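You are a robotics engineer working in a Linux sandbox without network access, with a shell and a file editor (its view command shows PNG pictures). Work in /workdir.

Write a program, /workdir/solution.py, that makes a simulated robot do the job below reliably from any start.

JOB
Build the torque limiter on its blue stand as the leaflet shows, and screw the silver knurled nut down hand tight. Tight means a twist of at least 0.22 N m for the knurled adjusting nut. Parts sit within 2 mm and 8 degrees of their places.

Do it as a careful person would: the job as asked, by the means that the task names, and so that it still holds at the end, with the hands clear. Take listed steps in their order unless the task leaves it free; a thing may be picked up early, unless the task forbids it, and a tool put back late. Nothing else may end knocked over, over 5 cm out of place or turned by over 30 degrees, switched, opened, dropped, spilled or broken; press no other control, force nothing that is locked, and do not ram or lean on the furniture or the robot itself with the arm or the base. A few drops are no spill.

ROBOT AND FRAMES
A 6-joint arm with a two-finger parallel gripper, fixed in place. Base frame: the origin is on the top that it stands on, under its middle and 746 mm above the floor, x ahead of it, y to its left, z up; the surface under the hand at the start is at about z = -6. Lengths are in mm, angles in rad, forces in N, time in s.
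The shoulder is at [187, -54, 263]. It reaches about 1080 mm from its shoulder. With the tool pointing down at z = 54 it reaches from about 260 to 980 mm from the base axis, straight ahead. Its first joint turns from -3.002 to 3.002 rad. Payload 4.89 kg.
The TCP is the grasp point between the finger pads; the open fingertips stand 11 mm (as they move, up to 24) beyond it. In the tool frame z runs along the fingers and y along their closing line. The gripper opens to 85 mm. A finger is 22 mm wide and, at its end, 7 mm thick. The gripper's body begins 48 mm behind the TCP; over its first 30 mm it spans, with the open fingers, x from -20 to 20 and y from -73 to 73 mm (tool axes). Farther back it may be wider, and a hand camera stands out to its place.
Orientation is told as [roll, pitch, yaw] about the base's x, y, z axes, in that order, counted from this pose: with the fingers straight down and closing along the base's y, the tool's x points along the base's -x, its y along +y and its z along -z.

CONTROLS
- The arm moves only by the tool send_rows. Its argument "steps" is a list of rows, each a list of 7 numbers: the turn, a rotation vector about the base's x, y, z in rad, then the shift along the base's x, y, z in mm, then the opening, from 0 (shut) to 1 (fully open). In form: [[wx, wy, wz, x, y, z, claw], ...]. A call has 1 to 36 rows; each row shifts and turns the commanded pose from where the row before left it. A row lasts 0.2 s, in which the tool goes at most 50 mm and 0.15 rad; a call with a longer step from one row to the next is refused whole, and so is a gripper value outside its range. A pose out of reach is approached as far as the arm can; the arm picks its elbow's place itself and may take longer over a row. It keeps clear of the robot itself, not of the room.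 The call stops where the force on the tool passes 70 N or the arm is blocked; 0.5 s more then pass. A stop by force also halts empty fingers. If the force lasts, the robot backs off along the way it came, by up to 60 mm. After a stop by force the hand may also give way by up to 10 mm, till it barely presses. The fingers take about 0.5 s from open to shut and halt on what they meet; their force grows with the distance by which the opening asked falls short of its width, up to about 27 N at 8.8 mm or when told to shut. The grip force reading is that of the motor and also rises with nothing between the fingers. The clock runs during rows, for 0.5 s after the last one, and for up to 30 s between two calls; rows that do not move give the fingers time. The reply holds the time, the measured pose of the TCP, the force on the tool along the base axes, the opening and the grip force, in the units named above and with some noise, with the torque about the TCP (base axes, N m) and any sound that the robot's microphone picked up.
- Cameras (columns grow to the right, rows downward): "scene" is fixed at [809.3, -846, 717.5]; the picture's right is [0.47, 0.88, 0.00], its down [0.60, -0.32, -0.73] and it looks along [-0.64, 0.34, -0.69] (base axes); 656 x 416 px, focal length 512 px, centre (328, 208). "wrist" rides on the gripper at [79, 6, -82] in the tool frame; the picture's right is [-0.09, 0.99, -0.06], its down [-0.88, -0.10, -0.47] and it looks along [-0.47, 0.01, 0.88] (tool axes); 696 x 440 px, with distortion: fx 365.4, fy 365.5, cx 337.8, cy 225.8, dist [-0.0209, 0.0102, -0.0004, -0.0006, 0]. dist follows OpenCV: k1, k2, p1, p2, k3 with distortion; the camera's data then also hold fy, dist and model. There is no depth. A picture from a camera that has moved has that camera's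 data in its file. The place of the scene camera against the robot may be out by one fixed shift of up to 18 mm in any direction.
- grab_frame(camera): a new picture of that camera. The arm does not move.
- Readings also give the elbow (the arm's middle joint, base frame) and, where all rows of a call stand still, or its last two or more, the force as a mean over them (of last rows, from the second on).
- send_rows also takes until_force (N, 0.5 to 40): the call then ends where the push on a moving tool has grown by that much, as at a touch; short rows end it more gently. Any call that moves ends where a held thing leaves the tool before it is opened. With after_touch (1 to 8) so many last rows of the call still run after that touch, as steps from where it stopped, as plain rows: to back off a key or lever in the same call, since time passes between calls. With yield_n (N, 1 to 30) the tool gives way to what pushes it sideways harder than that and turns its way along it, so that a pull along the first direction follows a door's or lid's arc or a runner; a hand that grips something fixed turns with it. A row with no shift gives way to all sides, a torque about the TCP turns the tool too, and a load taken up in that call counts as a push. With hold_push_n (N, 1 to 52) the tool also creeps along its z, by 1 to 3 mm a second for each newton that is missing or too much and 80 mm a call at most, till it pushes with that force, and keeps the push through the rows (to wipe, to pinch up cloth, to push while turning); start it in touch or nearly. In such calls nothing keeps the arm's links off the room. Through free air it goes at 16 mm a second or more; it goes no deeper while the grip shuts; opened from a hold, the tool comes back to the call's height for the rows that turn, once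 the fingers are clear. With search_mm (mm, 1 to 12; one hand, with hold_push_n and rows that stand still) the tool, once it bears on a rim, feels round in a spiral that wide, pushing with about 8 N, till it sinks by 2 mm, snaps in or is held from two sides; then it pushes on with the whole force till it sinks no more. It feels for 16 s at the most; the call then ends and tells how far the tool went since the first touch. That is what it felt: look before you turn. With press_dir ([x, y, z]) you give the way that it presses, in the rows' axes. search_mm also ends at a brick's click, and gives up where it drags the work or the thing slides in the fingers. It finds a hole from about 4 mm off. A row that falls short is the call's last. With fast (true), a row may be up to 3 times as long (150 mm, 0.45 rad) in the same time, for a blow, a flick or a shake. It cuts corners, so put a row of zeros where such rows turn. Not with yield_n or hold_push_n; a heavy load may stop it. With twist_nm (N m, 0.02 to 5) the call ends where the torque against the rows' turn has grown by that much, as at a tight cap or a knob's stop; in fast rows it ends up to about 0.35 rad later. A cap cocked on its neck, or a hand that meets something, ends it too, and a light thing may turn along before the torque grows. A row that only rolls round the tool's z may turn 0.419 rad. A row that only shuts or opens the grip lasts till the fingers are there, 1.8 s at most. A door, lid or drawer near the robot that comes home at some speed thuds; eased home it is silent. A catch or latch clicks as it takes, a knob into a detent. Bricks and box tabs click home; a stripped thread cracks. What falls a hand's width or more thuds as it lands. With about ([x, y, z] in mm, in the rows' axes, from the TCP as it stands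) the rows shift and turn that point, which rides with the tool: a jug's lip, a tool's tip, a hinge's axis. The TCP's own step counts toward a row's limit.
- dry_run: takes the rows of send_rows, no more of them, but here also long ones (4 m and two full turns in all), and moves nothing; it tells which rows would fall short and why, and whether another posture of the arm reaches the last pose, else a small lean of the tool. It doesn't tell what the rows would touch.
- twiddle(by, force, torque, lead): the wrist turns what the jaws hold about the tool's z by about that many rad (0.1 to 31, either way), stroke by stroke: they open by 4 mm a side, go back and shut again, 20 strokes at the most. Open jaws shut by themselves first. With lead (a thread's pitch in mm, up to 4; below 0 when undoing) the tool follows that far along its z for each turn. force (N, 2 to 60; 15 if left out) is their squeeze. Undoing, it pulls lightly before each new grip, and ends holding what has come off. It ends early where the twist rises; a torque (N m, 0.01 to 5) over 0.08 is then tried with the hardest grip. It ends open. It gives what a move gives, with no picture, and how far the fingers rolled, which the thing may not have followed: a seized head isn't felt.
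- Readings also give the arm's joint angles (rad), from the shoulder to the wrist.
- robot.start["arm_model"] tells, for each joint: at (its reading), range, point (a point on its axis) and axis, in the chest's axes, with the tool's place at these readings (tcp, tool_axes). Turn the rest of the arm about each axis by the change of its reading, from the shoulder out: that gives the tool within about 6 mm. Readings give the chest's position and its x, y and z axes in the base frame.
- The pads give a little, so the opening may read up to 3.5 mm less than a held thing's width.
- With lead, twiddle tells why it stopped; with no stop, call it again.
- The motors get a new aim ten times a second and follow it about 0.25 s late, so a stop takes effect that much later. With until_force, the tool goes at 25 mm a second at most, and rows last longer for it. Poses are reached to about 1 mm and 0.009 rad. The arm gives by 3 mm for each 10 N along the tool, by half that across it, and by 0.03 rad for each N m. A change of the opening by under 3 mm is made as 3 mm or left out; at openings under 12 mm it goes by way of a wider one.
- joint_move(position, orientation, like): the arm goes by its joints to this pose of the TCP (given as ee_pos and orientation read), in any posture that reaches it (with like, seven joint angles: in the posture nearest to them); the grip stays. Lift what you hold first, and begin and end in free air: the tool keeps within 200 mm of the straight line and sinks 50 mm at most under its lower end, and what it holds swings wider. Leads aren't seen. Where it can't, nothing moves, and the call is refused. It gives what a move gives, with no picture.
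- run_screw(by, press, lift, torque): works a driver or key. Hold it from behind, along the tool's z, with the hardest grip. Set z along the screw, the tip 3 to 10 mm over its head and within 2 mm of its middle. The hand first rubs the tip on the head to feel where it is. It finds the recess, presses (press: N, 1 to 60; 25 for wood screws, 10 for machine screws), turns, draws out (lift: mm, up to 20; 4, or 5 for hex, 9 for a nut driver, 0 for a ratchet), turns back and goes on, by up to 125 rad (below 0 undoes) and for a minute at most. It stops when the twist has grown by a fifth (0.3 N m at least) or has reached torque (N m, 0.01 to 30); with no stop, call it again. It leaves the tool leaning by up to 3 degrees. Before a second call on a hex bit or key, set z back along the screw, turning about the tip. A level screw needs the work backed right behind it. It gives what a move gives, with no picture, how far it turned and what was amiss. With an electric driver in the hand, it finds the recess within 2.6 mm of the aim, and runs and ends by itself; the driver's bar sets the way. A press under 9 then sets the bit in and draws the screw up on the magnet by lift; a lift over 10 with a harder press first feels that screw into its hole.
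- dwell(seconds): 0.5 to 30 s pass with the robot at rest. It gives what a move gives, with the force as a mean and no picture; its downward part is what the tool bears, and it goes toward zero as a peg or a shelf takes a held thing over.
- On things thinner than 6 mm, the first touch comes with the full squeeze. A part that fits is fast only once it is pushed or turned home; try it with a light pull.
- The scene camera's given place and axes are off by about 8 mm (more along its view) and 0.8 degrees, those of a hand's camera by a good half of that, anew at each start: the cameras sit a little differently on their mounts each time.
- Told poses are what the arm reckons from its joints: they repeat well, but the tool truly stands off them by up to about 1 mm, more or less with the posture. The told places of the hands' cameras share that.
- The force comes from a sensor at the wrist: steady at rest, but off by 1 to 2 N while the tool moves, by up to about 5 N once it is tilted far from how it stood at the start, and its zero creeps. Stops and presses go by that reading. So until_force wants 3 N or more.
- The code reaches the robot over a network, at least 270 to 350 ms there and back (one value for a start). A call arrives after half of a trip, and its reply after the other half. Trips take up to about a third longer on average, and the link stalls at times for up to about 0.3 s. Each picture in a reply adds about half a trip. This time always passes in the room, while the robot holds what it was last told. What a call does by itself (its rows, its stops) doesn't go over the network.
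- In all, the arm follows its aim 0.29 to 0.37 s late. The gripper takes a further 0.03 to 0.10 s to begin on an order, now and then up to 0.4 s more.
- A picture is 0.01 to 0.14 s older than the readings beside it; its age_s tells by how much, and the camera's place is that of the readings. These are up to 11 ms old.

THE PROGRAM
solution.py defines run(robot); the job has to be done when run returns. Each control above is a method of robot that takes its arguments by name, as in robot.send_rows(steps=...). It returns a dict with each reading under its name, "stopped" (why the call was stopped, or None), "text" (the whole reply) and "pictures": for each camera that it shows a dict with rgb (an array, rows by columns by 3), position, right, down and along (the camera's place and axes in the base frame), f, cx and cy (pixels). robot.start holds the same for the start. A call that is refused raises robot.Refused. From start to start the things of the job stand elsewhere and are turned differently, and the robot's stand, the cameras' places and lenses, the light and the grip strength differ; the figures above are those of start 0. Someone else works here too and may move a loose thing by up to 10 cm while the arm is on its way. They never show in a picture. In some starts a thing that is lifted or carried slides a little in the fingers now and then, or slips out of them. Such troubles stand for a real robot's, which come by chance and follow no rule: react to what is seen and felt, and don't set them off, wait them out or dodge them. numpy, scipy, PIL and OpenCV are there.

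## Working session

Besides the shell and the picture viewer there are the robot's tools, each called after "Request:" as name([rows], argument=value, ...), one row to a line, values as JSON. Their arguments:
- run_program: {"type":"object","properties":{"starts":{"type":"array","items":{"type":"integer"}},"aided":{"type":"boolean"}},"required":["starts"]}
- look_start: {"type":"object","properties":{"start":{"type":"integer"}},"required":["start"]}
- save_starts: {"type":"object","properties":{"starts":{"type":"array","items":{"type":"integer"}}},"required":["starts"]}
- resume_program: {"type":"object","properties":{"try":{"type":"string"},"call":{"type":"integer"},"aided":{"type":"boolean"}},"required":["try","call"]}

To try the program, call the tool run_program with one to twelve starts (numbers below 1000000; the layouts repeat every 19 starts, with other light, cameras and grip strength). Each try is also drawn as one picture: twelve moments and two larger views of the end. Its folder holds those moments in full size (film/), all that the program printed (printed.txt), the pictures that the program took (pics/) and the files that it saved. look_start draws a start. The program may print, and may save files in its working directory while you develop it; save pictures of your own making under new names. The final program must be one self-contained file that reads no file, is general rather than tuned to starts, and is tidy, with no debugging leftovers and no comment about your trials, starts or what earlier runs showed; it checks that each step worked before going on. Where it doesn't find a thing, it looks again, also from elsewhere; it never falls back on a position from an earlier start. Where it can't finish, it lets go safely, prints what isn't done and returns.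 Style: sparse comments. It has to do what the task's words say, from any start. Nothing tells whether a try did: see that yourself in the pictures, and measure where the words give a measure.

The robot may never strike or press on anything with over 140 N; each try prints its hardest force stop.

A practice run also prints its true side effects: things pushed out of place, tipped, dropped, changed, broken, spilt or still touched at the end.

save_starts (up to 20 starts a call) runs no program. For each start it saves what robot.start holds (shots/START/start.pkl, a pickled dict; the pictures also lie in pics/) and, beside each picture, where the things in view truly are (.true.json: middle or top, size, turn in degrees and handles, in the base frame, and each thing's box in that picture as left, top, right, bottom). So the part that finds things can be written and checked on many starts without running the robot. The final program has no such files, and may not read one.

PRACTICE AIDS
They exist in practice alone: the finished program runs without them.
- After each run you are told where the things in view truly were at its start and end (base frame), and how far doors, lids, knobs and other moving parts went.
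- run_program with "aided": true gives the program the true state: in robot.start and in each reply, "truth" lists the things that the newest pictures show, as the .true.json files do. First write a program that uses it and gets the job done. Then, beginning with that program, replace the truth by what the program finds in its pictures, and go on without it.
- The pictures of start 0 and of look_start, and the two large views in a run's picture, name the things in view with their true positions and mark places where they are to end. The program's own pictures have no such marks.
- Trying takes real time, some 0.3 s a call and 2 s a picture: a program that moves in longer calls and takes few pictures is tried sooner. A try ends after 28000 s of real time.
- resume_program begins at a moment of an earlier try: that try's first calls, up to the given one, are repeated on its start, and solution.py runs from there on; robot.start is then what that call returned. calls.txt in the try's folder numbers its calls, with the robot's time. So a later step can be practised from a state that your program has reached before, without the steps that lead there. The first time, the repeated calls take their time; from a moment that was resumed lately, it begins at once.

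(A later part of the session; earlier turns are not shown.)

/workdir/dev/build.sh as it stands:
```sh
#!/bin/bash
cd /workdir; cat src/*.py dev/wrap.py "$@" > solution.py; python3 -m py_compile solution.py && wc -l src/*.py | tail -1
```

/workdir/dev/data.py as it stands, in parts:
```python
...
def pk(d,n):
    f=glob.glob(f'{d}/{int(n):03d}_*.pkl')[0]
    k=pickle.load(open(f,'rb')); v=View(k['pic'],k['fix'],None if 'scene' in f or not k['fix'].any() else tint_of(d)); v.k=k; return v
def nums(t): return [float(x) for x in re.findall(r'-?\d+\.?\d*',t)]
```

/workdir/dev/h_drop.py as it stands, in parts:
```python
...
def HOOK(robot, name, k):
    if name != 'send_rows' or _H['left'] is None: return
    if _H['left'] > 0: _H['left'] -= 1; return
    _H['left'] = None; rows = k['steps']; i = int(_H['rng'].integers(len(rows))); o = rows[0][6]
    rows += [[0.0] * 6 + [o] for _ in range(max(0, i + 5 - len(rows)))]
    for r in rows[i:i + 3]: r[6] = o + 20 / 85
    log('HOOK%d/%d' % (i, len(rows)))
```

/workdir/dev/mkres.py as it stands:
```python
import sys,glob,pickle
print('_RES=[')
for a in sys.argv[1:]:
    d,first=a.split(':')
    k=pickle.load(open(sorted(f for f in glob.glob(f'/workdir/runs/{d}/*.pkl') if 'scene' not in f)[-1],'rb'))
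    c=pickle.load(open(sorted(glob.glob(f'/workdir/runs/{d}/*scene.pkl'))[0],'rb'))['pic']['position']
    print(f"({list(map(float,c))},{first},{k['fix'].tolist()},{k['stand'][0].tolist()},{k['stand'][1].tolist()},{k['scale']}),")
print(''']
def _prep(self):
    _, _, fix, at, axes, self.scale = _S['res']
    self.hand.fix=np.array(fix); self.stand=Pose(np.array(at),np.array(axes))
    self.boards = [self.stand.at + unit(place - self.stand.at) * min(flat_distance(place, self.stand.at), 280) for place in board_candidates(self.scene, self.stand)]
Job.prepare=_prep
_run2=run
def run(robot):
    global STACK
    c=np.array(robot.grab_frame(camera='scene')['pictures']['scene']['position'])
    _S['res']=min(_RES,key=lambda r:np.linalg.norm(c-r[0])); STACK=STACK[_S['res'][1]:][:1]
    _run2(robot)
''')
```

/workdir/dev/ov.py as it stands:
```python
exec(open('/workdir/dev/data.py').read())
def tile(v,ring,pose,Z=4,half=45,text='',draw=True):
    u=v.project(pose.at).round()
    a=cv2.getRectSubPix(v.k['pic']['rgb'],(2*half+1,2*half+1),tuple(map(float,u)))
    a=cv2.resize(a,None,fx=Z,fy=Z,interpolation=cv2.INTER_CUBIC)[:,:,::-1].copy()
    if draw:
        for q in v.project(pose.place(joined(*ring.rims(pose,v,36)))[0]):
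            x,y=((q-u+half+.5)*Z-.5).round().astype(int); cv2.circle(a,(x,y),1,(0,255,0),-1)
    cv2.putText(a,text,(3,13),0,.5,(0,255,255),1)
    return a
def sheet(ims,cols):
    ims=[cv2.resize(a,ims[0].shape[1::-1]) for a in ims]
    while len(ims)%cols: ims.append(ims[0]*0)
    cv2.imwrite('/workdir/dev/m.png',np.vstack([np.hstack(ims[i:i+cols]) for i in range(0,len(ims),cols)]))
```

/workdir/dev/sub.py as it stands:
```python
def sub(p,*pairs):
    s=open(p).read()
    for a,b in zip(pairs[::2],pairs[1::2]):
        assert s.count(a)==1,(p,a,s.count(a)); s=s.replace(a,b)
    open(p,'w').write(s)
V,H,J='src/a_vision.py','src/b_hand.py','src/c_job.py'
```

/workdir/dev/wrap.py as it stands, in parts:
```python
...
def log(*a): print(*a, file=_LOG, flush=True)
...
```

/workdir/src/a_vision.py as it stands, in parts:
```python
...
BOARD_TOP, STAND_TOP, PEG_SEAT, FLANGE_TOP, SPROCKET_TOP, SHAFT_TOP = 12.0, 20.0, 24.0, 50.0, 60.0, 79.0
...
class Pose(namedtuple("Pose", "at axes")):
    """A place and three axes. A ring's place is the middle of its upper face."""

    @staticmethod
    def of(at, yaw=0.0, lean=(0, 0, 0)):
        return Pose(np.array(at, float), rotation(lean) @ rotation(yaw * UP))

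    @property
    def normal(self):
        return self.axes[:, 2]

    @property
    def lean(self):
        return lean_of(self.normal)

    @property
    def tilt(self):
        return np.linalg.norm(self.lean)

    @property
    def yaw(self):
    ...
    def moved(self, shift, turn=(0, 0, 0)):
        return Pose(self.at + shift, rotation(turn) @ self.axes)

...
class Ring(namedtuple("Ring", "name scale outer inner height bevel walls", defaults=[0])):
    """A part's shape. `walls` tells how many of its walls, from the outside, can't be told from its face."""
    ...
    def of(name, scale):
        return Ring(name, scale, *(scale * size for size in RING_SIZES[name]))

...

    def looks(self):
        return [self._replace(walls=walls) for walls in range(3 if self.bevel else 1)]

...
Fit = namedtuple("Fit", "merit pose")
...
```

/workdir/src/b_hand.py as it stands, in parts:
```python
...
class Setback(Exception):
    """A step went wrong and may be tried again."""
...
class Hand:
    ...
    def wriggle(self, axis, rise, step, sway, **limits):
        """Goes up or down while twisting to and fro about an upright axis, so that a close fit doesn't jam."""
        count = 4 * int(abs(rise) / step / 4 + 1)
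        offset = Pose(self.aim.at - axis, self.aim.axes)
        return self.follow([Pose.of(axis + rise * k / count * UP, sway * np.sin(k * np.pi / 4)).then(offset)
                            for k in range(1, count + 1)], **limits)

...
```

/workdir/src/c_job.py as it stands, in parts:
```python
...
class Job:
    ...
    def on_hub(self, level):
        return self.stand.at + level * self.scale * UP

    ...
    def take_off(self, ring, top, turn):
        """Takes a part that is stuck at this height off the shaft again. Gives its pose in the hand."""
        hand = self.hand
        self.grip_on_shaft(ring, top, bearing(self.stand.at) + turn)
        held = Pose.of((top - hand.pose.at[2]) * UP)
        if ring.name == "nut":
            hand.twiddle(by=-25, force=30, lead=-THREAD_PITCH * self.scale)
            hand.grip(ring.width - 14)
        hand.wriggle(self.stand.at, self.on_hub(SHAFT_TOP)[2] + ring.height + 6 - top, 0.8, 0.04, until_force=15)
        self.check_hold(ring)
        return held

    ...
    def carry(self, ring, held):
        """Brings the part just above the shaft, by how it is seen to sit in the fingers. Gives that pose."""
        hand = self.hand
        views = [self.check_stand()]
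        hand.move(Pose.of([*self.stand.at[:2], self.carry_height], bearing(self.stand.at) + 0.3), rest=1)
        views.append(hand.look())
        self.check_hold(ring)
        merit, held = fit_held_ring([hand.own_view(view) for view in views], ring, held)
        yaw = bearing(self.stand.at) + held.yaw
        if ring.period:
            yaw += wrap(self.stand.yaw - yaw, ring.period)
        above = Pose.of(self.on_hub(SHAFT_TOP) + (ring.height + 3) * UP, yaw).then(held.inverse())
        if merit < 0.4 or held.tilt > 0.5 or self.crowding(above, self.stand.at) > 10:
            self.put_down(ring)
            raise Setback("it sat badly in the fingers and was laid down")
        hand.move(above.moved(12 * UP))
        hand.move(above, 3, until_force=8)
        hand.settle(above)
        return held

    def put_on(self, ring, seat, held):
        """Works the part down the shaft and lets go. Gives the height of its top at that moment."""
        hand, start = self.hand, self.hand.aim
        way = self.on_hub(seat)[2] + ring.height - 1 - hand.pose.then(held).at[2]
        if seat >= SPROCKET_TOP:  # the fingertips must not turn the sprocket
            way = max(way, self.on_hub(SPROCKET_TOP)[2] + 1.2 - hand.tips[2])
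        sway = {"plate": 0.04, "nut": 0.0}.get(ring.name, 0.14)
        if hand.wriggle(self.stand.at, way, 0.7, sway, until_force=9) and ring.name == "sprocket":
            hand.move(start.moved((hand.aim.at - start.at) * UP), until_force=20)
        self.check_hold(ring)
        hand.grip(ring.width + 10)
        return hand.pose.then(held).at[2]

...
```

```bash
cd /workdir && cat > dev/s.sh <<'E'
python3 /workdir/dev/sum.py "$@" | sed 's/S\[[^]]*\]//g; s/"it isn.t between the fingers")/X/g; s/"something is in the fingers. way")/WAY/g; s/"the hand didn.t get to its place")/REACH/g; s/the held thing left the tool/LEFT/g; s/!!//g' | cut -c1-640
E
chmod +x dev/s.sh; dev/s.sh 025 026 027; grep "plan_grasp =" runs/02[567]*/log.txt
```

```text
178 L7 | bus i i i i i i i 73 T59 h64(1.8 -0.0 -1.1 p28) put_on:'row 9: LEFT E11.8 TAKE_OFF GRIP_ON_SHAFT check_stand:'row 6: LEFT  SPOT E-4.4 i 100 h87 L0.6 E-0.8 415s
180 L9 | lin i 91 h96(-0.2 -0.9 -0.3 p17) L-1.8 E-0.1 75s
185 L14 | bus i 98 close_on:WAY i 97 close_on:WAY i 98 close_on:WAY i 98 close_on:WAY i 98 close_on:X i 96 close_on:WAY i 97 close_on:WAY i 98 close_on:WAY i 98 close_on:WAY i 98 close_on:WAY add:"the bush couldn't be put in its place") 262s
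runs/025_start178/log.txt:< plan_grasp = P([259.4 544.9  33. ] y69.9 l[-27.2  11.4])
runs/025_start178/log.txt:< plan_grasp = P([325.3 458.9  21.8] y30.0 l[0. 0.])
runs/026_start180/log.txt:< plan_grasp = P([130.5 977.4  18.5] y85.9 l[17.1 -1.2])
runs/027_start185/log.txt:< plan_grasp = P([1067.   164.3   16.1] y9.3 l[  4.6 -28.3])
runs/027_start185/log.txt:< plan_grasp = P([1067.3  164.2   16.1] y9.3 l[  4.6 -28.3])
runs/027_start185/log.txt:< plan_grasp = P([1067.   164.2   16.1] y9.3 l[  4.6 -28.3])
runs/027_start185/log.txt:< plan_grasp = P([1066.8  164.2   16.1] y9.3 l[  4.6 -28.3])
runs/027_start185/log.txt:< plan_grasp = P([1066.2  166.6   20.5] y29.3 l[  4.6 -28.3])
runs/027_start185/log.txt:< plan_grasp = P([1071.2  155.5   20.5] y-11.1 l[  4.4 -28.3])
runs/027_start185/log.txt:< plan_grasp = P([1071.4  158.2   16.1] y8.9 l[  4.4 -28.3])
runs/027_start185/log.txt:< plan_grasp = P([1070.2  160.3   20.5] y28.9 l[  4.4 -28.3])
runs/027_start185/log.txt:< plan_grasp = P([1071.1  155.6   20.5] y-11.1 l[  4.4 -28.3])
runs/027_start185/log.txt:< plan_grasp = P([1071.2  158.1   16.1] y8.9 l[  4.4 -28.3])
```

```bash
cd /workdir && awk '/fit_held_ring/{f=1} f' runs/025_start178/log.txt | head -52 | cut -c1-200
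```

```text
< fit_held_ring [V24, V25] bush = [0.64, P([  4.   -0.  -23.9] y-70.3 l[ 1.8 28.2])]
     . 83 send [ -5.6 -13.7 -15.5] t 541.3 [220.9, 448.4, 114.1] [-0.04, -0.494, 1.238] F [-0.5, 0.1, -1.4] [-0.01, -0.09, -0.05] o 29.2  
     . 84 send [  0.  -0. -12.] u8 t 543.1 [221.1, 448.2, 102.1] [-0.033, -0.489, 1.234] F [-0.8, -0.1, -1.1] [0.04, -0.16, -0.06] o 29.2  
< carry = P([  4.   -0.  -23.9] y-70.3 l[ 1.8 28.2])
> put_on  bush 54.00 P([  4.   -0.  -23.9] y-70.3 l[ 1.8 28.2]) #84
     . 85 send [  0.   0. -23.] u9 t 545.9 [217.4, 448.9, 99.0] [-0.028, -0.496, 1.183] F [-2.9, -0.2, -1.0] [0.1, -0.08, -0.02] o 15.5 row 9: the held thing left the tool; t 
! put_on Setback('stopped in row 9: the held thing left the tool; the commanded pose is now the measured one')
> let_go  bush #85
     . 86 send [0. 0. 0.] t 547.7 [218.5, 449.3, 99.1] [-0.03, -0.496, 1.183] F [-0.6, -0.3, -1.5] [0.08, -0.13, -0.04] o 39.7  
> check_stand  #86
     . 87 send [ 0.   0.  30.6] t 549.0 [217.9, 448.7, 129.8] [-0.03, -0.497, 1.183] F [-0.4, -0.2, -2.2] [0.1, -0.11, -0.06] o 39.7  
     . 88 send [17.7 34.3 -0.1] t 551.1 [235.9, 483.2, 129.5] [-0.002, -0.002, 1.225] F [-0.5, -0.2, 0.1] [0.0, -0.08, 0.0] o 39.7  
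< rel stand 0.91 [-0.1  0.4] 0.1
< follow_stand V26 P([226.6 462.   -2.1] y67.3 l[0. 0.]) = [0.91, P([226.5 462.5  -2.1] y67.4 l[0. 0.])]
< check_stand = V26
> press_on  bush 54.00 84.04 #89
     . 90 send [ -8.9 -21.1 -16.9] t 553.1 [226.7, 462.6, 112.9] [-0.002, -0.004, 1.223] F [0.1, 0.2, 0.3] [-0.05, 0.03, -0.01] o 39.7  
     . 91 send [0. 0. 0.] t 555.0 [226.7, 462.6, 112.8] [-0.002, -0.002, 1.223] F [0.1, 0.4, 0.4] [-0.08, 0.03, 0.0] o 26.9  
     . 92 send [-0.1 -0.4  0. ] u20 t 556.2 [226.7, 462.5, 112.8] [-0.002, -0.002, 1.223] F [0.1, 0.4, 0.5] [-0.09, 0.02, 0.0] o 26.9  
     . 93 send [-0.1 -0.3  0. ] u20 t 557.5 [227.0, 461.7, 112.9] [-0.002, -0.002, 1.223] F [-0.2, 0.4, 0.2] [-0.07, -0.03, -0.01] o 26.9  
     . 94 send [-0.3  0.2  0. ] u20 t 558.8 [225.9, 462.2, 112.8] [-0.002, -0.002, 1.223] F [0.3, 0.4, 0.1] [-0.08, 0.02, 0.0] o 26.9  
     . 95 send [ 0.5 -0.1  0. ] u20 t 560.0 [226.1, 462.2, 112.9] [-0.002, -0.002, 1.223] F [0.2, 0.6, 0.2] [-0.11, 0.02, 0.0] o 26.9  
     . 96 send [  0.    0.  -32.4] u5 t 566.4 [227.5, 462.2, 91.5] [-0.004, -0.002, 1.223] F [1.5, -0.2, 0.9] [-0.08, -0.04, 0.01] o 26.9 row 28: F changed by as much as was as 
     . 97 send [ 0.   0.  -2.5] u30 t 568.5 [227.1, 461.9, 91.3] [-0.007, -0.005, 1.223] F [2.4, 0.2, 4.5] [-0.06, -0.12, 0.01] o 27.3  
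< rel press_on 11.8
< press_on = 67.64
> take_off  bush 67.64 -0.80 #97
> grip_on_shaft  bush 67.64 0.42 #97
     . 98 send [0. 0. 6.] t 569.8 [226.4, 461.7, 95.1] [-0.001, -0.002, 1.225] F [-0.1, 0.3, -0.4] [-0.07, 0.01, 0.0] o 26.9  
     . 99 send [0. 0. 0.] t 571.6 [226.9, 461.8, 95.4] [-0.002, -0.001, 1.223] F [0.1, 0.0, -0.2] [-0.02, 0.03, 0.0] o 49.6  
     . 100 send [-0.   0.4  2.5] t 574.1 [227.0, 462.1, 97.5] [0.002, 0.0, 0.429] F [0.0, -0.1, -0.3] [-0.01, 0.01, -0.02] o 49.6  
> close_on  bush P([226.6 462.   85.9] y24.3 l[0. 0.]) #100
     . 101 send [-0.1 -0.   0. ] u8 t 575.4 [226.9, 462.1, 97.5] [0.002, 0.0, 0.431] F [0.0, 0.1, -0.4] [-0.04, 0.02, -0.02] o 49.6  
     . 102 send [  0.    0.  -11.6] u5 t 577.6 [226.5, 462.5, 86.6] [0.002, 0.0, 0.431] F [0.2, 0.4, 0.3] [-0.09, 0.01, 0.01] o 49.6  
     . 103 send [0. 0. 0.] t 579.7 [227.2, 460.6, 86.1] [-0.007, 0.0, 0.429] F [2.7, -5.8, 0.4] [-0.27, -0.07, -0.02] o 28.3  
     . 104 send [ 0.   0.  18.4] u15 t 582.7 [226.5, 460.6, 87.2] [-0.011, 0.005, 0.438] F [-1.5, -0.4, -1.0] [-0.15, -0.04, 0.14] o 27.9 row 11: F changed by as much as was as 
< take_off = P([ -0.   -0.  -18.5] y0.0 l[0. 0.])
> carry  bush P([ -0.   -0.  -18.5] y0.0 l[0. 0.]) #104
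> check_stand  #104
     . 105 send [ 0.   0.  42.4] t 584.2 [227.2, 460.4, 129.6] [-0.012, 0.005, 0.433] F [0.2, 0.2, -22.7] [-0.08, -0.02, -0.05] o 27.9  
     . 106 send [ 8.5 21.6 -0. ] t 586.3 [234.7, 478.9, 130.1] [-0.004, 0.002, 1.112] F [-0.1, 0.1, 0.3] [-0.03, -0.02, 0.02] o 15.5 row 6: the held thing left the tool; t 
! check_stand Setback('stopped in row 6: the held thing left the tool; the commanded pose is now the measured one')
! carry Setback('stopped in row 6: the held thing left the tool; the commanded pose is now the measured one')
> let_go  bush #106
     . 107 send [0. 0. 0.] t 588.1 [234.7, 478.9, 130.0] [-0.003, 0.002, 1.11] F [0.0, -0.1, 0.5] [-0.01, 0.0, 0.01] o 39.7  
> check_stand  #107
     . 108 send [ 0.6  4.3 -0.5] t 589.5 [235.4, 483.5, 130.0] [-0.003, 0.002, 1.22] F [-0.1, -0.2, 0.1] [0.01, -0.03, -0.03] o 39.7  
< rel stand 0.12 [ 0.5 -0.1] -0.5
< follow_stand V27 P([226.6 462.   -2.1] y67.3 l[0. 0.]) = [0.12, P([227.1 461.9  -2.1] y66.8 l[0. 0.])]
> spot_stand  #109
< stand_candidates V28 -2.06 = [[0.87, P([224.  476.   -2.1] y90.0 l[0. 0.])], [0.51, P([408.  -88.   -2.1] y25.0 l[0. 0.])], [0.40, P([436.  456.   -2.1] y165.0 l[0. 0.])]]
     . 111 send [  0.    0.  183.2] t 593.4 [235.2, 483.0, 312.3] [-0.003, 0.0, 1.22] F [0.0, 0.2, -0.5] [-0.06, 0.01, -0.01] o 39.7  
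```

```bash
cd /workdir && sed -n '1,3p;97,99p;188,191p' runs/025_start178/calls.txt | cut -c1-160; wc -l runs/025_start178/calls.txt; python3 - <<'E'
exec(open('dev/sub.py').read())
sub(V,'''    def looks(self):''','''    @property
    def sway(self):
        """How far it is twisted to and fro on its way along the shaft."""
        return {"plate": 0.04, "nut": 0.0}.get(self.name, 0.14)

    def looks(self):''')
sub(J,'held.tilt > 0.5','held.tilt > 0.35',
'''        hand.wriggle(self.stand.at, self.on_hub(SHAFT_TOP)[2] + ring.height + 6 - top, 0.8, 0.04, until_force=15)
''','''        rise = max(self.on_hub(SHAFT_TOP)[2] + ring.height - top, 0) + 6
        if hand.wriggle(self.stand.at, rise, 0.35, ring.sway, until_force=12):
            raise Setback("it is stuck on the shaft")
''',
'''        sway = {"plate": 0.04, "nut": 0.0}.get(ring.name, 0.14)
''','','way, 0.7, sway,','way, 0.7, ring.sway,')
E
python3 dev/mkres.py 024_start178:1 > dev/x1.py; cat >> dev/x1.py <<'E'
_pick=Job.pick
def pick(self,ring):
    if not _S.get('once'):
        _S['once']=1; self.hand.opening=27; raise Setback('test')
    return _pick(self,ring)
Job.pick=pick
E
dev/build.sh dev/x1.py
```

```text
1 0.2 s grab_frame
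2 0.8 s grab_frame
3 1.4 s grab_frame
97 207.9 s send_rows
98 208.2 s grab_frame
99 210.3 s send_rows
188 560.0 s send_rows
189 566.4 s send_rows
190 568.5 s send_rows
191 569.8 s send_rows
247 runs/025_start178/calls.txt
 1139 total
```

Request:
resume_program(try="025_start178", call=191)

```text
start 178: the program ran to its end; ended at 745 s after 79 calls; force stops 0; side effects: none; picture: runs/028_start178/film.png
truly, at the start (base frame, mm): limiter stand middle [226.0, 462.0, 35.0], turned -113.0 degrees; friction lining middle [164.0, 634.0, 22.0], turned 75.0 degrees; bronze centre bush middle [181.0, 719.0, 23.0], turned -116.0 degrees; plate sprocket middle [251.0, 618.0, 23.0], turned 64.0 degrees; friction lining middle [267.0, 704.0, 22.0], turned -97.0 degrees; pressure plate middle [338.0, 604.0, 23.0], turned 86.0 degrees; knurled adjusting nut middle [242.0, 817.0, 5.0], turned -43.0 degrees; coupling stand middle [276.0, 273.0, 47.0], turned -81.0 degrees; parts board middle [259.0, 661.0, 10.0], turned -100.0 degrees; new spider middle [193.0, 99.0, 17.0], turned -89.0 degrees
truly, at the end (base frame, mm): limiter stand middle [226.0, 462.0, 35.0], turned -113.0 degrees; friction lining middle [164.0, 634.0, 22.0], turned 75.0 degrees; bronze centre bush middle [226.0, 461.0, 52.0], turned -49.0 degrees; plate sprocket middle [251.0, 618.0, 23.0], turned 64.0 degrees; friction lining middle [226.0, 461.0, 48.0], turned -100.0 degrees; pressure plate middle [338.0, 604.0, 23.0], turned 86.0 degrees; knurled adjusting nut middle [242.0, 817.0, 5.0], turned -43.0 degrees; coupling stand middle [276.0, 273.0, 47.0], turned -81.0 degrees; parts board middle [259.0, 661.0, 10.0], turned -100.0 degrees; limiter leaflet middle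 [533.0, 603.0, 132.0], turned -93.0 degrees; upper coupling hub middle [278.0, 101.0, 28.0], turned -89.0 degrees; new spider middle [193.0, 99.0, 17.0], turned -89.0 degrees; parts board middle [236.0, 55.0, 7.0], turned -89.0 degrees
The bush has to be taken again: test
The bush has to be taken again: it sat badly in the fingers and was laid down
The torque limiter is built and its nut is tight.
```

```bash
cd /workdir && dev/s.sh 028; awk '/> take_off/{f=1} f' runs/028_start178/log.txt | grep -v "u20 t" | head -40 | cut -c1-180
```

```text
178 L7 | bus E-4.2 i 91 T17 h84(-0.7 -0.1 0.0 p-21) PUT_DOWN carry:'it sat badly in the fingers and was laid  i 99 h89 L-0.0 E-0.8 125s
```

```bash
cd /workdir && grep "fit_lying\|plan_grasp =\|fit_held\|rel " runs/028_start178/log.txt | cut -c1-150
```

```text
< rel stand 0.95 [-0.2  0.5] 0.1
< rel press_on -4.2
< fit_lying_ring [V5, V6] bush = [0.91, P([263.8 560.5  10.2] y0.0 l[16.4 -3.1])]
< plan_grasp = P([261.  551.8  27.3] y70.0 l[ 8.2 -1.5])
< rel stand 0.87 [-0.   0.1] 0.2
< fit_held_ring [V7, V8] bush = [0.84, P([  5.9  -0.1 -18.7] y-60.1 l[  4.1 -20.9])]
< fit_lying_ring [V11, V12] bush = [0.99, P([211.7 426.1  22.9] y-0.0 l[0. 0.])]
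< plan_grasp = P([211.7 426.1  41.2] y60.4 l[0. 0.])
< rel stand 0.91 [-0.   0.5] 0.3
< fit_held_ring [V13, V14] bush = [0.89, P([  0.2   0.1 -18.1] y-59.4 l[ 0. -1.])]
< rel put_on -0.0
< rel press_on -0.8
```

```bash
cd /workdir && cat > dev/h_jam.py <<'E'

_H = dict(rng=None, done=set())
_add = Job.add
def add(self, ring, seat):
    if _H['rng'] is None: _H['rng'] = np.random.default_rng(int(abs(self.hand.robot.start['ee_pos'][0]) * 10))
    _H['first'] = True; return _add(self, ring, seat)
Job.add = add
_fhr = fit_held_ring
def fit_held_ring(views, ring, expected):
    m, p = _fhr(views, ring, expected)
    if _H['first']:
        _H['first'] = False; u = _H['rng'].uniform(-1, 1, 4)
        p = p.moved([3 * u[0], 1.5 * u[1], 0], [0, 0.3 * u[2], 0.25 * u[3]]); log('HOOK(%.1f,%.1f,p%.0f,y%.0f)' % (3 * u[0], 1.5 * u[1], 17 * u[2], 14 * u[3]))
    return Fit(m, p)
E
dev/build.sh dev/h_jam.py
```

```text
 1139 total
```

Request:
run_program(starts=[186,187,188,189,190,191])

```text
start 186: the program ran to its end; ended at 577 s after 243 calls; force stops 0; side effects: none; picture: runs/029_start186/film.png
truly, at the start (base frame, mm): limiter stand middle [206.0, 429.0, 33.0], turned 31.0 degrees; friction lining middle [60.0, 544.0, 20.0], turned 125.0 degrees; bronze centre bush middle [36.0, 631.0, 21.0], turned 118.0 degrees; plate sprocket middle [146.0, 567.0, 21.0], turned 84.0 degrees; friction lining middle [234.0, 587.0, 20.0], turned -69.0 degrees; pressure plate middle [123.0, 654.0, 21.0], turned 154.0 degrees; knurled adjusting nut middle [74.0, 738.0, 2.0], turned 22.0 degrees; parts board middle [135.0, 610.0, 7.0], turned -75.0 degrees; limiter leaflet middle [420.0, 626.0, 129.0], turned -79.0 degrees; coupling stand middle [254.0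, 270.0, 42.0], turned -65.0 degrees
truly, at the end (base frame, mm): limiter stand middle [205.0, 428.0, 33.0], turned 31.0 degrees; friction lining middle [205.0, 428.0, 56.0], turned 106.0 degrees; plate sprocket middle [205.0, 428.0, 51.0], turned 69.0 degrees; pressure plate middle [205.0, 428.0, 61.0], turned -149.0 degrees; knurled adjusting nut middle [205.0, 428.0, 72.0], turned -16.0 degrees; coupling stand middle [254.0, 270.0, 42.0], turned -65.0 degrees; parts board middle [134.0, 611.0, 7.0], turned -75.0 degrees; limiter leaflet middle [420.0, 626.0, 129.0], turned -79.0 degrees; upper coupling hub middle [265.0, 73.0, 25.0], turned -78.0 degrees; new spider middle [177.0, 54.0, 15.0], turned -78.0 degrees; coupling leaflet middle [541.0, 165.0, 129.0], turned -78.0 degrees
The torque limiter is built and its nut is tight.

start 187: the program ran to its end; ended at 1014 s after 440 calls; force stops 0; side effects: none; picture: runs/029_start187/film.png
truly, at the start (base frame, mm): limiter stand middle [767.0, -417.0, 39.0], turned 70.0 degrees; friction lining middle [546.0, -378.0, 25.0], turned -28.0 degrees; bronze centre bush middle [485.0, -307.0, 26.0], turned -59.0 degrees; plate sprocket middle [619.0, -316.0, 26.0], turned -45.0 degrees; friction lining middle [690.0, -251.0, 25.0], turned 115.0 degrees; pressure plate middle [558.0, -244.0, 26.0], turned -7.0 degrees; knurled adjusting nut middle [481.0, -384.0, 16.0], turned -173.0 degrees
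truly, at the end (base frame, mm): limiter stand middle [767.0, -417.0, 39.0], turned 70.0 degrees; plate sprocket middle [767.0, -416.0, 58.0], turned -54.0 degrees; friction lining middle [767.0, -417.0, 63.0], turned 107.0 degrees; pressure plate middle [767.0, -417.0, 68.0], turned -110.0 degrees; knurled adjusting nut middle [767.0, -417.0, 80.0], turned 155.0 degrees; coupling stand middle [895.0, -560.0, 45.0], turned -39.0 degrees; parts board middle [588.0, -280.0, 12.0], turned -49.0 degrees; limiter leaflet middle [828.0, -113.0, 135.0], turned -43.0 degrees; upper coupling hub middle [999.0, -668.0, 26.0], turned -43.0 degrees; new spider middle [939.0, -732.0, 18.0], turned -43.0 degrees; coupling leaflet middle [1172.0, -434.0, 135.0], turned -43.0 degrees; parts board middle [1003.0, -732.0, 8.0], turned -43.0 degrees; scrap tray middle [1116.0, -611.0, 9.0], turned -43.0 degrees
The bush has to be taken again: stopped in row 3: the held thing left the tool; the commanded pose is now the measured one
The bush has to be taken again: it isn't between the fingers
The bush has to be taken again: it isn't between the fingers
The bush has to be taken again: it isn't between the fingers
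The bush has to be taken again: it isn't between the fingers
The bush has to be taken again: it isn't between the fingers
The plate has to be taken again: it isn't between the fingers
The nut has to be taken again: it sat badly in the fingers and was laid down
The torque limiter is built and its nut is tight.

start 188: the program ran to its end; ended at 672 s after 283 calls; force stops 0; side effects: none; picture: runs/029_start188/film.png
truly, at the start (base frame, mm): limiter stand middle [909.0, 52.0, 32.0], turned -142.0 degrees; friction lining middle [714.0, -95.0, 20.0], turned 178.0 degrees; bronze centre bush middle [630.0, -102.0, 21.0], turned 8.0 degrees; plate sprocket middle [706.0, -10.0, 21.0], turned -170.0 degrees; friction lining middle [698.0, 71.0, 20.0], turned -173.0 degrees; pressure plate middle [623.0, -18.0, 21.0], turned -132.0 degrees; knurled adjusting nut middle [708.0, -173.0, 3.0], turned -111.0 degrees; parts board middle [664.0, -14.0, 8.0], turned 5.0 degrees; lid middle [234.0, 166.0, 137.0], turned -14.0 degrees; wooden mallet middle [428.0, 157.0, 27.0], turned 117.0 degrees; bench oil can middle [234.0, 166.0, 70.0], turned -14.0 degrees; limiter leaflet middle [702.0, 276.0, 126.0], turned 13.0 degrees
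truly, at the end (base frame, mm): limiter stand middle [909.0, 52.0, 32.0], turned -141.0 degrees; plate sprocket middle [909.0, 52.0, 48.0], turned -161.0 degrees; friction lining middle [908.0, 52.0, 53.0], turned -168.0 degrees; pressure plate middle [909.0, 52.0, 58.0], turned -142.0 degrees; knurled adjusting nut middle [909.0, 52.0, 68.0], turned 124.0 degrees; coupling stand middle [1096.0, 78.0, 45.0], turned 14.0 degrees; parts board middle [664.0, -15.0, 8.0], turned 6.0 degrees; limiter leaflet middle [702.0, 276.0, 126.0], turned 13.0 degrees; upper coupling hub middle [1249.0, 116.0, 27.0], turned 14.0 degrees; new spider middle [1271.0, 30.0, 17.0], turned 14.0 degrees; coupling leaflet middle [1147.0, 388.0, 126.0], turned 14.0 degrees; parts board middle [1306.0, 84.0, 6.0], turned 14.0 degrees
The sprocket has to be taken again: it isn't between the fingers
The sprocket has to be taken again: it isn't between the fingers
The torque limiter is built and its nut is tight.

start 189: the program ran to its end; ended at 765 s after 312 calls; force stops 0; side effects: none; picture: runs/029_start189/film.png
truly, at the start (base frame, mm): limiter stand middle [69.0, 881.0, 36.0], turned 18.0 degrees; friction lining middle [186.0, 673.0, 23.0], turned -88.0 degrees; bronze centre bush middle [185.0, 584.0, 23.0], turned -73.0 degrees; plate sprocket middle [97.0, 675.0, 24.0], turned 71.0 degrees; friction lining middle [94.0, 584.0, 23.0], turned -83.0 degrees; pressure plate middle [8.0, 677.0, 24.0], turned 125.0 degrees; knurled adjusting nut middle [271.0, 662.0, 5.0], turned -63.0 degrees; parts board middle [96.0, 630.0, 10.0], turned 89.0 degrees
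truly, at the end (base frame, mm): limiter stand middle [69.0, 881.0, 36.0], turned 18.0 degrees; plate sprocket middle [69.0, 881.0, 53.0], turned 60.0 degrees; friction lining middle [69.0, 882.0, 58.0], turned -86.0 degrees; pressure plate middle [68.0, 881.0, 63.0], turned -163.0 degrees; knurled adjusting nut middle [69.0, 881.0, 74.0], turned -57.0 degrees; coupling stand middle [76.0, 1059.0, 45.0], turned 94.0 degrees; parts board middle [96.0, 630.0, 10.0], turned 89.0 degrees; limiter leaflet middle [-183.0, 699.0, 129.0], turned 95.0 degrees; upper coupling hub middle [66.0, 1218.0, 26.0], turned 94.0 degrees; coupling leaflet middle [-221.0, 1161.0, 129.0], turned 94.0 degrees; parts board middle [105.0, 1267.0, 7.0], turned 94.0 degrees; scrap tray middle [-59.0, 1254.0, 8.0], turned 94.0 degrees
The lining has to be taken again: it sat badly in the fingers and was laid down
The lining has to be taken again: stopped in row 27: the held thing left the tool; the commanded pose is now the measured one
The nut has to be taken again: it sat badly in the fingers and was laid down
The torque limiter is built and its nut is tight.

start 190: the program ran to its end; ended at 754 s after 320 calls; force stops 0; side effects: none; picture: runs/029_start190/film.png
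truly, at the start (base frame, mm): limiter stand middle [174.0, -526.0, 34.0], turned -176.0 degrees; friction lining middle [406.0, -602.0, 20.0], turned -40.0 degrees; bronze centre bush middle [471.0, -666.0, 21.0], turned -32.0 degrees; plate sprocket middle [343.0, -666.0, 21.0], turned -45.0 degrees; friction lining middle [406.0, -730.0, 20.0], turned 155.0 degrees; pressure plate middle [279.0, -733.0, 21.0], turned -32.0 degrees; knurled adjusting nut middle [110.0, -666.0, 2.0], turned 91.0 degrees
truly, at the end (base frame, mm): limiter stand middle [174.0, -526.0, 34.0], turned -176.0 degrees; plate sprocket middle [173.0, -526.0, 51.0], turned -55.0 degrees; friction lining middle [174.0, -526.0, 56.0], turned -72.0 degrees; pressure plate middle [174.0, -526.0, 61.0], turned 5.0 degrees; knurled adjusting nut middle [174.0, -526.0, 72.0], turned 102.0 degrees; coupling stand middle [24.0, -415.0, 43.0], turned 138.0 degrees; parts board middle [375.0, -698.0, 7.0], turned 135.0 degrees; limiter leaflet middle [82.0, -859.0, 128.0], turned 137.0 degrees; upper coupling hub middle [-92.0, -307.0, 24.0], turned 138.0 degrees; new spider middle [-34.0, -243.0, 14.0], turned 138.0 degrees; parts board middle [-97.0, -244.0, 4.0], turned 138.0 degrees
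The torque limiter is built and its nut is tight.

start 191: the program ran to its end; ended at 1379 s after 574 calls; force stops 0; side effects: none; picture: runs/029_start191/film.png
truly, at the start (base frame, mm): limiter stand middle [548.0, -229.0, 38.0], turned -133.0 degrees; friction lining middle [724.0, -195.0, 24.0], turned -15.0 degrees; bronze centre bush middle [820.0, -188.0, 25.0], turned -4.0 degrees; plate sprocket middle [731.0, -291.0, 25.0], turned -177.0 degrees; friction lining middle [826.0, -283.0, 24.0], turned 25.0 degrees; pressure plate middle [739.0, -388.0, 25.0], turned 53.0 degrees; knurled adjusting nut middle [863.0, -425.0, 18.0], turned 145.0 degrees; upper coupling hub middle [193.0, -307.0, 25.0], turned 176.0 degrees; coupling stand middle [388.0, -332.0, 47.0], turned 136.0 degrees; new spider middle [200.0, -217.0, 18.0], turned 176.0 degrees; parts board middle [149.0, -258.0, 7.0], turned 176.0 degrees; scrap tray middle [136.0, -423.0, 9.0], turned 176.0 degrees; coupling leaflet middle [204.0, -597.0, 136.0], turned 176.0 degrees; cracked spider middle [102.0, -207.0, 18.0], turned 176.0 degrees
truly, at the end (base frame, mm): limiter stand middle [548.0, -229.0, 38.0], turned -133.0 degrees; friction lining middle [547.0, -229.0, 62.0], turned -21.0 degrees; plate sprocket middle [547.0, -229.0, 57.0], turned -170.0 degrees; pressure plate middle [548.0, -229.0, 68.0], turned 45.0 degrees; knurled adjusting nut middle [548.0, -229.0, 79.0], turned -171.0 degrees; coupling stand middle [388.0, -332.0, 47.0], turned 136.0 degrees; parts board middle [779.0, -288.0, 11.0], turned -176.0 degrees; new spider middle [200.0, -217.0, 18.0], turned 176.0 degrees; limiter leaflet middle [673.0, -603.0, 136.0], turned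 176.0 degrees; parts board middle [149.0, -258.0, 7.0], turned 176.0 degrees
The lining has to be taken again: it isn't between the fingers
The plate has to be taken again: stopped in row 3: the held thing left the tool; the commanded pose is now the measured one
The plate has to be taken again: it isn't between the fingers
The plate has to be taken again: it isn't between the fingers
The nut has to be taken again: stopped in row 4: the held thing left the tool; the commanded pose is now the measured one
The nut has to be taken again: stopped in row 3: the held thing left the tool; the commanded pose is now the measured one
The nut has to be taken again: it isn't between the fingers
The nut has to be taken again: it sat badly in the fingers and was laid down
The torque limiter is built and its nut is tight.
```

```bash
cd /workdir && sed -i 's/cut -c1-640/sed "s, GRIP_ON_SHAFT, G,g; s,TAKE_OFF,OFF,g" | cut -c1-900/' dev/s.sh; dev/s.sh 029
```

```text
186 L15 cal1.00,0.97 | lin i 94 h93 HOOK(2.5,-0.0,p3,y3) L1.2 E-0.5 | bus i 79 h91 HOOK(2.6,-1.2,p-6,y10) L19.5 E-1.1 | spr i 91 h81 HOOK(-0.1,0.5,p3,y4) L0.2 E-0.5 | lin i 94 h93 HOOK(-0.3,-0.1,p-9,y-9) L4.7 E-0.4 | pla i 89 h82 HOOK(-0.6,-0.3,p-6,y1) L1.0 E-0.4 | nut i 100 h87 HOOK(-1.0,-1.1,p10,y-13) L6.0 tw tw! E-0.1 595s
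187 L16 cal1.06,0.97 | lin i 91 h94 HOOK(-0.8,-0.1,p12,y-6) L10.4 E-0.1 | bus i 97 check_stand:'row 3: LEFT i 94 h93 HOOK(-1.7,-0.7,p-3,y11) L21.0 E20.4 OFF G h60(-1.7 -1.0 5.5 p12) put_on:X E26.0 OFF G close_on:X E21.2 OFF G close_on:X E26.1 OFF G close_on:X E25.9 OFF G close_on:X E-3.4 i 99 h91 L0.6 E-0.6 | spr i 86 h79 HOOK(-0.3,-0.3,p-11,y3) L1.2 E-0.2 | lin i 92 h95 HOOK(2.0,0.4,p4,y-9) L4.7 E-0.0 | pla i 90 h89 HOOK(2.6,0.7,p5,y-5) L11.9 E14.6 OFF G close_on:X E-0.4 | nut i 100 T38 h54(0.2 -0.0 -1.0 p-19) HOOK(-1.8,1.0,p-1,y7) PUT_DOWN carry:'it sat badly in the fingers and was laid  i 99 h57 L10.7 tw tw tw! E-0.3 909s
188 L17 cal0.94,0.97 | lin i 94 h93 HOOK(2.8,0.3,p-9,y2) L23.7 E-0.2 | bus i 95 h90 HOOK(1.2,0.6,p-7,y-6) L2.2 E-1.2 | spr i 84 h75 HOOK(-1.9,-1.4,p14,y7) L4.2 E5.6 OFF G close_on:X E4.1 OFF G close_on:X E-0.3 G | lin i 92 h95 HOOK(0.4,-0.3,p-15,y12) L15.3 E-0.0 | pla i 89 h88 HOOK(1.4,-0.6,p5,y5) L9.3 E-0.2 | nut i 99 h73 HOOK(-0.1,-0.7,p-10,y-9) L9.5 tw tw tw! E-0.2 719s
189 L18 cal1.00,0.97 | lin i 89 h94 HOOK(-0.0,-0.9,p-15,y-5) PUT_DOWN carry:'it sat badly in the fingers and was laid  i 100 h95 put_on:'row 27: LEFT E0.1 | bus i 89 h95 HOOK(2.1,-1.0,p-2,y-8) L18.0 E-0.5 | spr i 79 h74 HOOK(0.6,0.6,p7,y-2) L2.4 E-0.2 | lin i 91 h93 HOOK(2.1,0.4,p11,y3) L10.2 E0.2 | pla i 89 h86 HOOK(-1.9,-1.0,p6,y11) L10.3 E-0.2 | nut i 99 h84 HOOK(-0.5,-1.0,p-16,y-2) PUT_DOWN carry:'it sat badly in the fingers and was laid  i 97 h85(0.2 -0.4 -2.6 p-0) L4.3 tw tw tw! E-0.3 801s
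190 L0 cal1.00,0.99 | lin i 94 h91 HOOK(-2.6,-1.3,p4,y5) L29.7 E-3.9 i 90 h88 L0.4 E-0.6 | bus i 85 h90 HOOK(-1.1,1.0,p9,y13) L22.9 E17.5 OFF G h84(0.8 0.8 3.2 p15) L3.9 E-1.1 | spr i 87 h81 HOOK(-0.4,0.6,p-4,y-1) L1.8 E-0.7 | lin i 100 T29 h93(0.3 0.8 0.4 p14) HOOK(-0.8,-1.1,p-16,y-11) L12.3 E-0.7 | pla i 90 h78 HOOK(-0.6,-0.7,p10,y2) L9.3 E-0.5 | nut i 100 h89 HOOK(-2.0,1.5,p1,y-7) L7.7 tw tw! E-0.6 757s
191 L1 cal1.05,0.97 | lin i 93 h93 HOOK(2.2,-0.4,p4,y11) L1.9 E-0.7 | bus i 79 h88(-2.2 -0.5 0.0 p0) HOOK(0.8,-1.4,p0,y-11) L19.7 E-0.6 | spr i 82 h86 HOOK(2.6,-0.8,p-6,y-12) L3.4 E-0.7 G | lin i 91 h94 HOOK(-1.9,-0.5,p-2,y-3) L15.3 E15.7 OFF G close_on:X E-0.4 | pla i 85 h82 HOOK(-1.8,1.1,p-8,y13) L13.8 E16.0 OFF G close_on:'row 3: LEFT E18.6 OFF G close_on:X E17.3 OFF G close_on:X E-3.5 i 86 T28 h87(-1.3 -0.5 1.0 p15) L0.2 E-0.3 G | nut i 98 carry:'row 4: LEFT E-4.1 i 76 T36 h67(6.3 0.6 -6.3 p18) HOOK(2.4,0.8,p-10,y0) L1.1 tw tw tw tw tw tw E-2.6 i 98 T45 check_stand:'row 3: LEFT i 92 T49 pick:X i 95 T45 h95(-1.2 -0.7 0.7 p22) PUT_DOWN carry:'it sat badly in the fingers and was laid  i 100 h88 L6.9 tw tw tw! E-0.1 1309s
```

```bash
cd /workdir && awk '/HOOK\(2.4,0.8/{f=1} f' runs/029_start191/log.txt | grep -v "u20 t\|u15 t" | head -34 | cut -c1-200; grep "fit_lying.*nut\|plan_grasp =" runs/029_start191/log.txt | tail -12 | cut -c1-120
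```

```text
HOOK(2.4,0.8,p-10,y0)
     . 407 send [-12.9   4.6 -10.1] t 851.3 [535.2, -224.7, 128.5] [-0.016, -0.135, -0.441] F [-0.4, -0.1, -0.6] [0.04, -0.05, -0.01] o 44.9  
     . 408 send [  0.    0.  -12.2] u8 t 853.2 [535.1, -224.9, 116.0] [-0.016, -0.135, -0.441] F [-0.8, -0.6, -1.6] [0.08, -0.11, 0.01] o 44.9  
< carry = P([ 11.3   1.4 -17. ] y22.4 l[0.8 7.8])
> put_on  nut 70.00 P([ 11.3   1.4 -17. ] y22.4 l[0.8 7.8]) #408
     . 409 send [  0.    0.  -13.5] u9 t 858.2 [535.0, -224.8, 104.6] [-0.012, -0.136, -0.44] F [-1.7, 0.4, 4.9] [0.1, -0.04, 0.02] o 44.6  
     . 410 send [0. 0. 0.] t 860.4 [535.1, -224.7, 104.6] [-0.014, -0.134, -0.442] F [-0.2, -0.5, 0.0] [0.07, -0.03, 0.0] o 53.5  
< rel put_on 1.1
< put_on = 89.22
> screw_down  nut 88.11 #410
     . 415 twid  b10 f20 t0.35 l1.58 t 887.3 [548.5, -229.1, 97.1] [-0.005, -0.005, -0.267] F [-0.6, -0.7, 1.0] [0.26, -0.15, 0.01] o 25.7 the grip shut on nothing 2.967
     . 421 twid  b10 f20 t0.35 l1.58 t 896.9 [548.1, -229.0, 104.7] [0.004, 0.002, -0.44] F [-0.2, 0.0, 0.7] [0.01, -0.02, -0.02] o 0.0 the jaws are shut, and hold nothing 0.0
     . 425 twid  b10 f20 t0.35 l1.58 t 903.1 [547.5, -228.3, 104.5] [-0.004, -0.003, -0.44] F [-0.6, -0.5, 0.7] [0.08, -0.09, 0.0] o 0.0 the jaws are shut, and hold nothing 0.0
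     . 428 twid  b10 f20 t0.35 l1.58 t 908.0 [548.0, -229.1, 104.7] [0.004, 0.002, -0.44] F [-0.3, -0.3, 0.6] [0.04, -0.03, -0.02] o 0.0 the jaws are shut, and hold nothing 0.0
     . 430 twid  b10 f20 t0.29 l1.58 t 911.6 [547.1, -228.8, 104.6] [0.004, 0.002, -0.44] F [-0.3, -0.1, 0.6] [0.05, -0.02, -0.01] o 0.0 the jaws are shut, and hold nothing 0.0
     . 432 twid  b10 f20 t0.25 l1.58 t 915.2 [546.5, -228.1, 104.4] [-0.004, -0.003, -0.44] F [-0.2, -0.1, 0.7] [0.03, -0.04, -0.01] o 0.0 the jaws are shut, and hold nothing 0.0
< screw_down = False
> press_on  nut 70.00 89.22 #432
     . 433 send [ 0.   0.  13.4] t 916.4 [546.5, -228.8, 117.7] [-0.004, -0.003, -0.44] F [-0.2, -0.3, -0.1] [0.05, -0.04, -0.01] o 0.0  
     . 434 send [ 1.6 -1.   0. ] t 917.7 [548.7, -229.0, 117.3] [-0.004, -0.003, -0.44] F [-0.3, -0.2, 0.0] [0.02, -0.05, -0.02] o 0.0  
     . 435 send [0. 0. 0.] t 919.4 [548.7, -229.1, 117.3] [0.004, 0.002, -0.44] F [-0.1, -0.5, -0.1] [0.08, -0.04, -0.02] o 30.0  
     . 437 send [ 0.   0.  -9.2] u5 t 923.8 [547.7, -229.4, 109.1] [0.004, 0.002, -0.44] F [0.0, -0.8, 0.8] [0.1, 0.01, -0.01] o 30.0  
< rel press_on -2.6
< press_on = 85.56
> pick  nut #437
> find  nut #437
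     . 438 send [  0.    0.  164.2] t 925.8 [548.1, -229.3, 272.9] [-0.003, 0.005, -0.44] F [-0.3, -0.4, -0.4] [0.06, -0.04, -0.01] o 85.1  
     . 439 send [28.3 42.7 -0.1] t 927.5 [577.0, -187.0, 272.9] [-0.003, 0.005, -0.44] F [-0.3, -0.7, 0.1] [0.08, -0.05, -0.01] o 85.1  
     . 441 send [-38.5 -81.4  -0.1] t 930.0 [538.1, -268.3, 273.1] [0.002, 0.004, -0.438] F [0.3, -0.1, -0.1] [0.0, 0.04, -0.02] o 85.1  
< fit_flat_ring [V64, V65] nut = [0.35, P([ 537.1 -517.8   39.7] y-3.2 l[0. 0.])]
< fit_flat_ring [V64, V65] nut = [0.33, P([ 719.6 -285.4   39.7] y0.0 l[0. 0.])]
< fit_flat_ring [V64, V65] nut = [0.39, P([ 839.1 -287.3   14.5] y0.0 l[0. 0.])]
< fit_flat_ring [V64, V65] nut = [0.00, P([ 828.6 -192.2   14.5] y0.0 l[0. 0.])]
< fit_flat_ring [V64, V65] nut = [0.24, P([ 720.3 -190.5   27.1] y0.0 l[0. 0.])]
< fit_lying_ring [V54, V55] nut = [0.98, P([ 863.6 -425.4   27.1] y1.6 l[0. 0.])]
< plan_grasp = P([ 863.6 -425.4   37. ] y-27.9 l[0. 0.])
< fit_lying_ring [V60, V61] nut = [0.76, P([ 653.5 -236.5   21.2] y3.3 l[24.1 27.1])]
< plan_grasp = P([ 654.1 -237.    31.9] y-21.7 l[12.  13.6])
< fit_lying_ring [V74, V75] nut = [0.98, P([ 645.4 -240.4   21.9] y-2.4 l[30.1 32.9])]
< plan_grasp = P([ 646.2 -241.1   32.9] y-22.3 l[15.1 16.5])
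< fit_lying_ring [V78, V79] nut = [0.92, P([ 639.1 -245.7   21.9] y0.9 l[33.5 36. ])]
< plan_grasp = P([ 640.1 -246.5   33.1] y-33.0 l[16.7 18. ])
< fit_lying_ring [V82, V83] nut = [0.95, P([ 640.4 -246.7   20.6] y-4.5 l[30.1 32.9])]
< plan_grasp = P([ 641.2 -247.4   31.6] y-33.0 l[15.  16.4])
< fit_lying_ring [V88, V89] nut = [1.00, P([ 509.8 -272.2   35.5] y3.3 l[0. 0.])]
< plan_grasp = P([ 509.8 -272.2   45.5] y8.8 l[0. 0.])
```

```bash
cd /workdir && cat runs/0[12]*/log.txt | grep " twid " | sed 's/.*] o [0-9.]* //; s/-\?[0-9.]*$//' | sort | uniq -c; grep -A22 "plan_grasp = P(\[ 6[45]" runs/029_start191/log.txt | grep "u5 t\|send \[0. 0. 0.\]\|14.\] t\|plan_grasp\|left" | cut -c1-180; cat > dev/t21.py <<'E'
exec(open('/workdir/dev/ov.py').read())
d='/workdir/runs/'+sys.argv[1]; name=sys.argv[2]; ims=[]
for l in open(d+'/log.txt'):
    if l.startswith('< fit_lying') and name in l:
        x=nums(l); pose=Pose.of(x[3:6],np.radians(x[6]),np.radians([x[7],x[8],0]))
        if x[2]>float(sys.argv[3]):
            for n in x[:2]: v=pk(d,n); ims.append(tile(v,Ring.of(name,v.k['scale']),pose,1.5,75,'%d %.2f'%(n,x[2])))
sheet(ims,6)
E
python3 dev/t21.py 029_start191 nut .5
```

```text
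    126  
      1 it turns too hard, or the strokes slip 
      1 the grip shut on nothing 
      5 the jaws are shut, and hold nothing 
     66 the twist at the wrist rose to the tor 
< plan_grasp = P([ 654.1 -237.    31.9] y-21.7 l[12.  13.6])
     . 399 send [ -5.1   4.5 -20.9] u5 t 839.2 [653.5, -237.5, 32.2] [0.115, 0.297, -0.365] F [0.5, 0.2, 1.2] [-0.08, 0.01, 0.01] o 54.5  
     . 400 send [0. 0. 0.] t 841.0 [653.7, -237.6, 32.1] [0.115, 0.297, -0.357] F [0.3, -0.1, 3.1] [-0.01, 0.03, 0.0] o 44.9  
     . 401 send [ 0.  0. 14.] t 842.9 [653.9, -237.2, 45.8] [0.115, 0.297, -0.356] F [0.1, -0.4, -0.8] [0.03, -0.02, -0.03] o 44.9  
< plan_grasp = P([ 646.2 -241.1   32.9] y-22.3 l[15.1 16.5])
     . 470 send [ -6.    5.5 -19.9] u5 t 1047.3 [646.5, -242.1, 32.8] [0.138, 0.369, -0.365] F [-0.1, -0.7, 0.8] [0.05, -0.06, -0.04] o 54.5  
     . 471 send [0. 0. 0.] t 1049.0 [646.8, -242.6, 33.7] [0.145, 0.36, -0.363] F [1.2, -2.3, 1.6] [0.03, -0.08, -0.05] o 44.9  
     . 472 send [ 0.  0. 14.] t 1050.9 [646.4, -241.8, 47.2] [0.145, 0.361, -0.361] F [0.1, 0.2, -1.4] [-0.05, -0.02, 0.0] o 44.9  
     . 473 send [ 0.   0.  90.7] t 1052.4 [646.6, -241.7, 137.9] [0.143, 0.358, -0.363] F [0.0, -0.4, -0.4] [0.04, 0.01, -0.02] o 30.4 row 3: the held thing left the tool; t 
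! check_stand Setback('stopped in row 3: the held thing left the tool; the commanded pose is now the measured one')
! carry Setback('stopped in row 3: the held thing left the tool; the commanded pose is now the measured one')
     . 474 send [0. 0. 0.] t 1054.2 [646.6, -241.7, 137.9] [0.145, 0.36, -0.361] F [0.1, -0.4, -0.3] [0.04, 0.0, -0.01] o 54.5  
< plan_grasp = P([ 640.1 -246.5   33.1] y-33.0 l[16.7 18. ])
     . 488 send [ -6.5   6.1 -19.5] u5 t 1093.9 [640.3, -245.4, 32.9] [0.084, 0.422, -0.56] F [0.3, -0.5, 1.0] [0.0, -0.01, -0.01] o 54.5  
     . 489 send [0. 0. 0.] t 1095.7 [640.5, -245.6, 33.2] [0.079, 0.416, -0.564] F [2.1, -2.1, 1.0] [0.05, 0.0, -0.05] o 44.9  
     . 490 send [ 0.  0. 14.] t 1098.3 [642.3, -247.5, 51.6] [0.072, 0.417, -0.559] F [4.7, -3.6, 11.6] [-0.03, 0.01, -0.03] o 28.4  
     . 491 send [0. 0. 0.] t 1100.5 [642.4, -247.6, 51.1] [0.077, 0.421, -0.557] F [1.0, -1.0, 0.3] [0.1, 0.1, -0.01] o 54.1  
< plan_grasp = P([ 641.2 -247.4   31.6] y-33.0 l[15.  16.4])
     . 509 send [ -6.2   5.7 -20.5] u5 t 1146.5 [641.1, -247.8, 31.5] [0.068, 0.384, -0.56] F [-0.1, 0.0, -0.1] [-0.01, -0.01, -0.01] o 54.1  
     . 510 send [0. 0. 0.] t 1148.3 [641.4, -247.8, 32.3] [0.068, 0.384, -0.569] F [2.0, 0.2, 2.3] [-0.03, 0.06, 0.01] o 44.9  
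     . 511 send [ 0.  0. 14.] t 1150.3 [640.8, -247.1, 45.2] [0.066, 0.383, -0.569] F [0.4, 0.1, -0.5] [-0.06, 0.0, 0.01] o 44.9  
```

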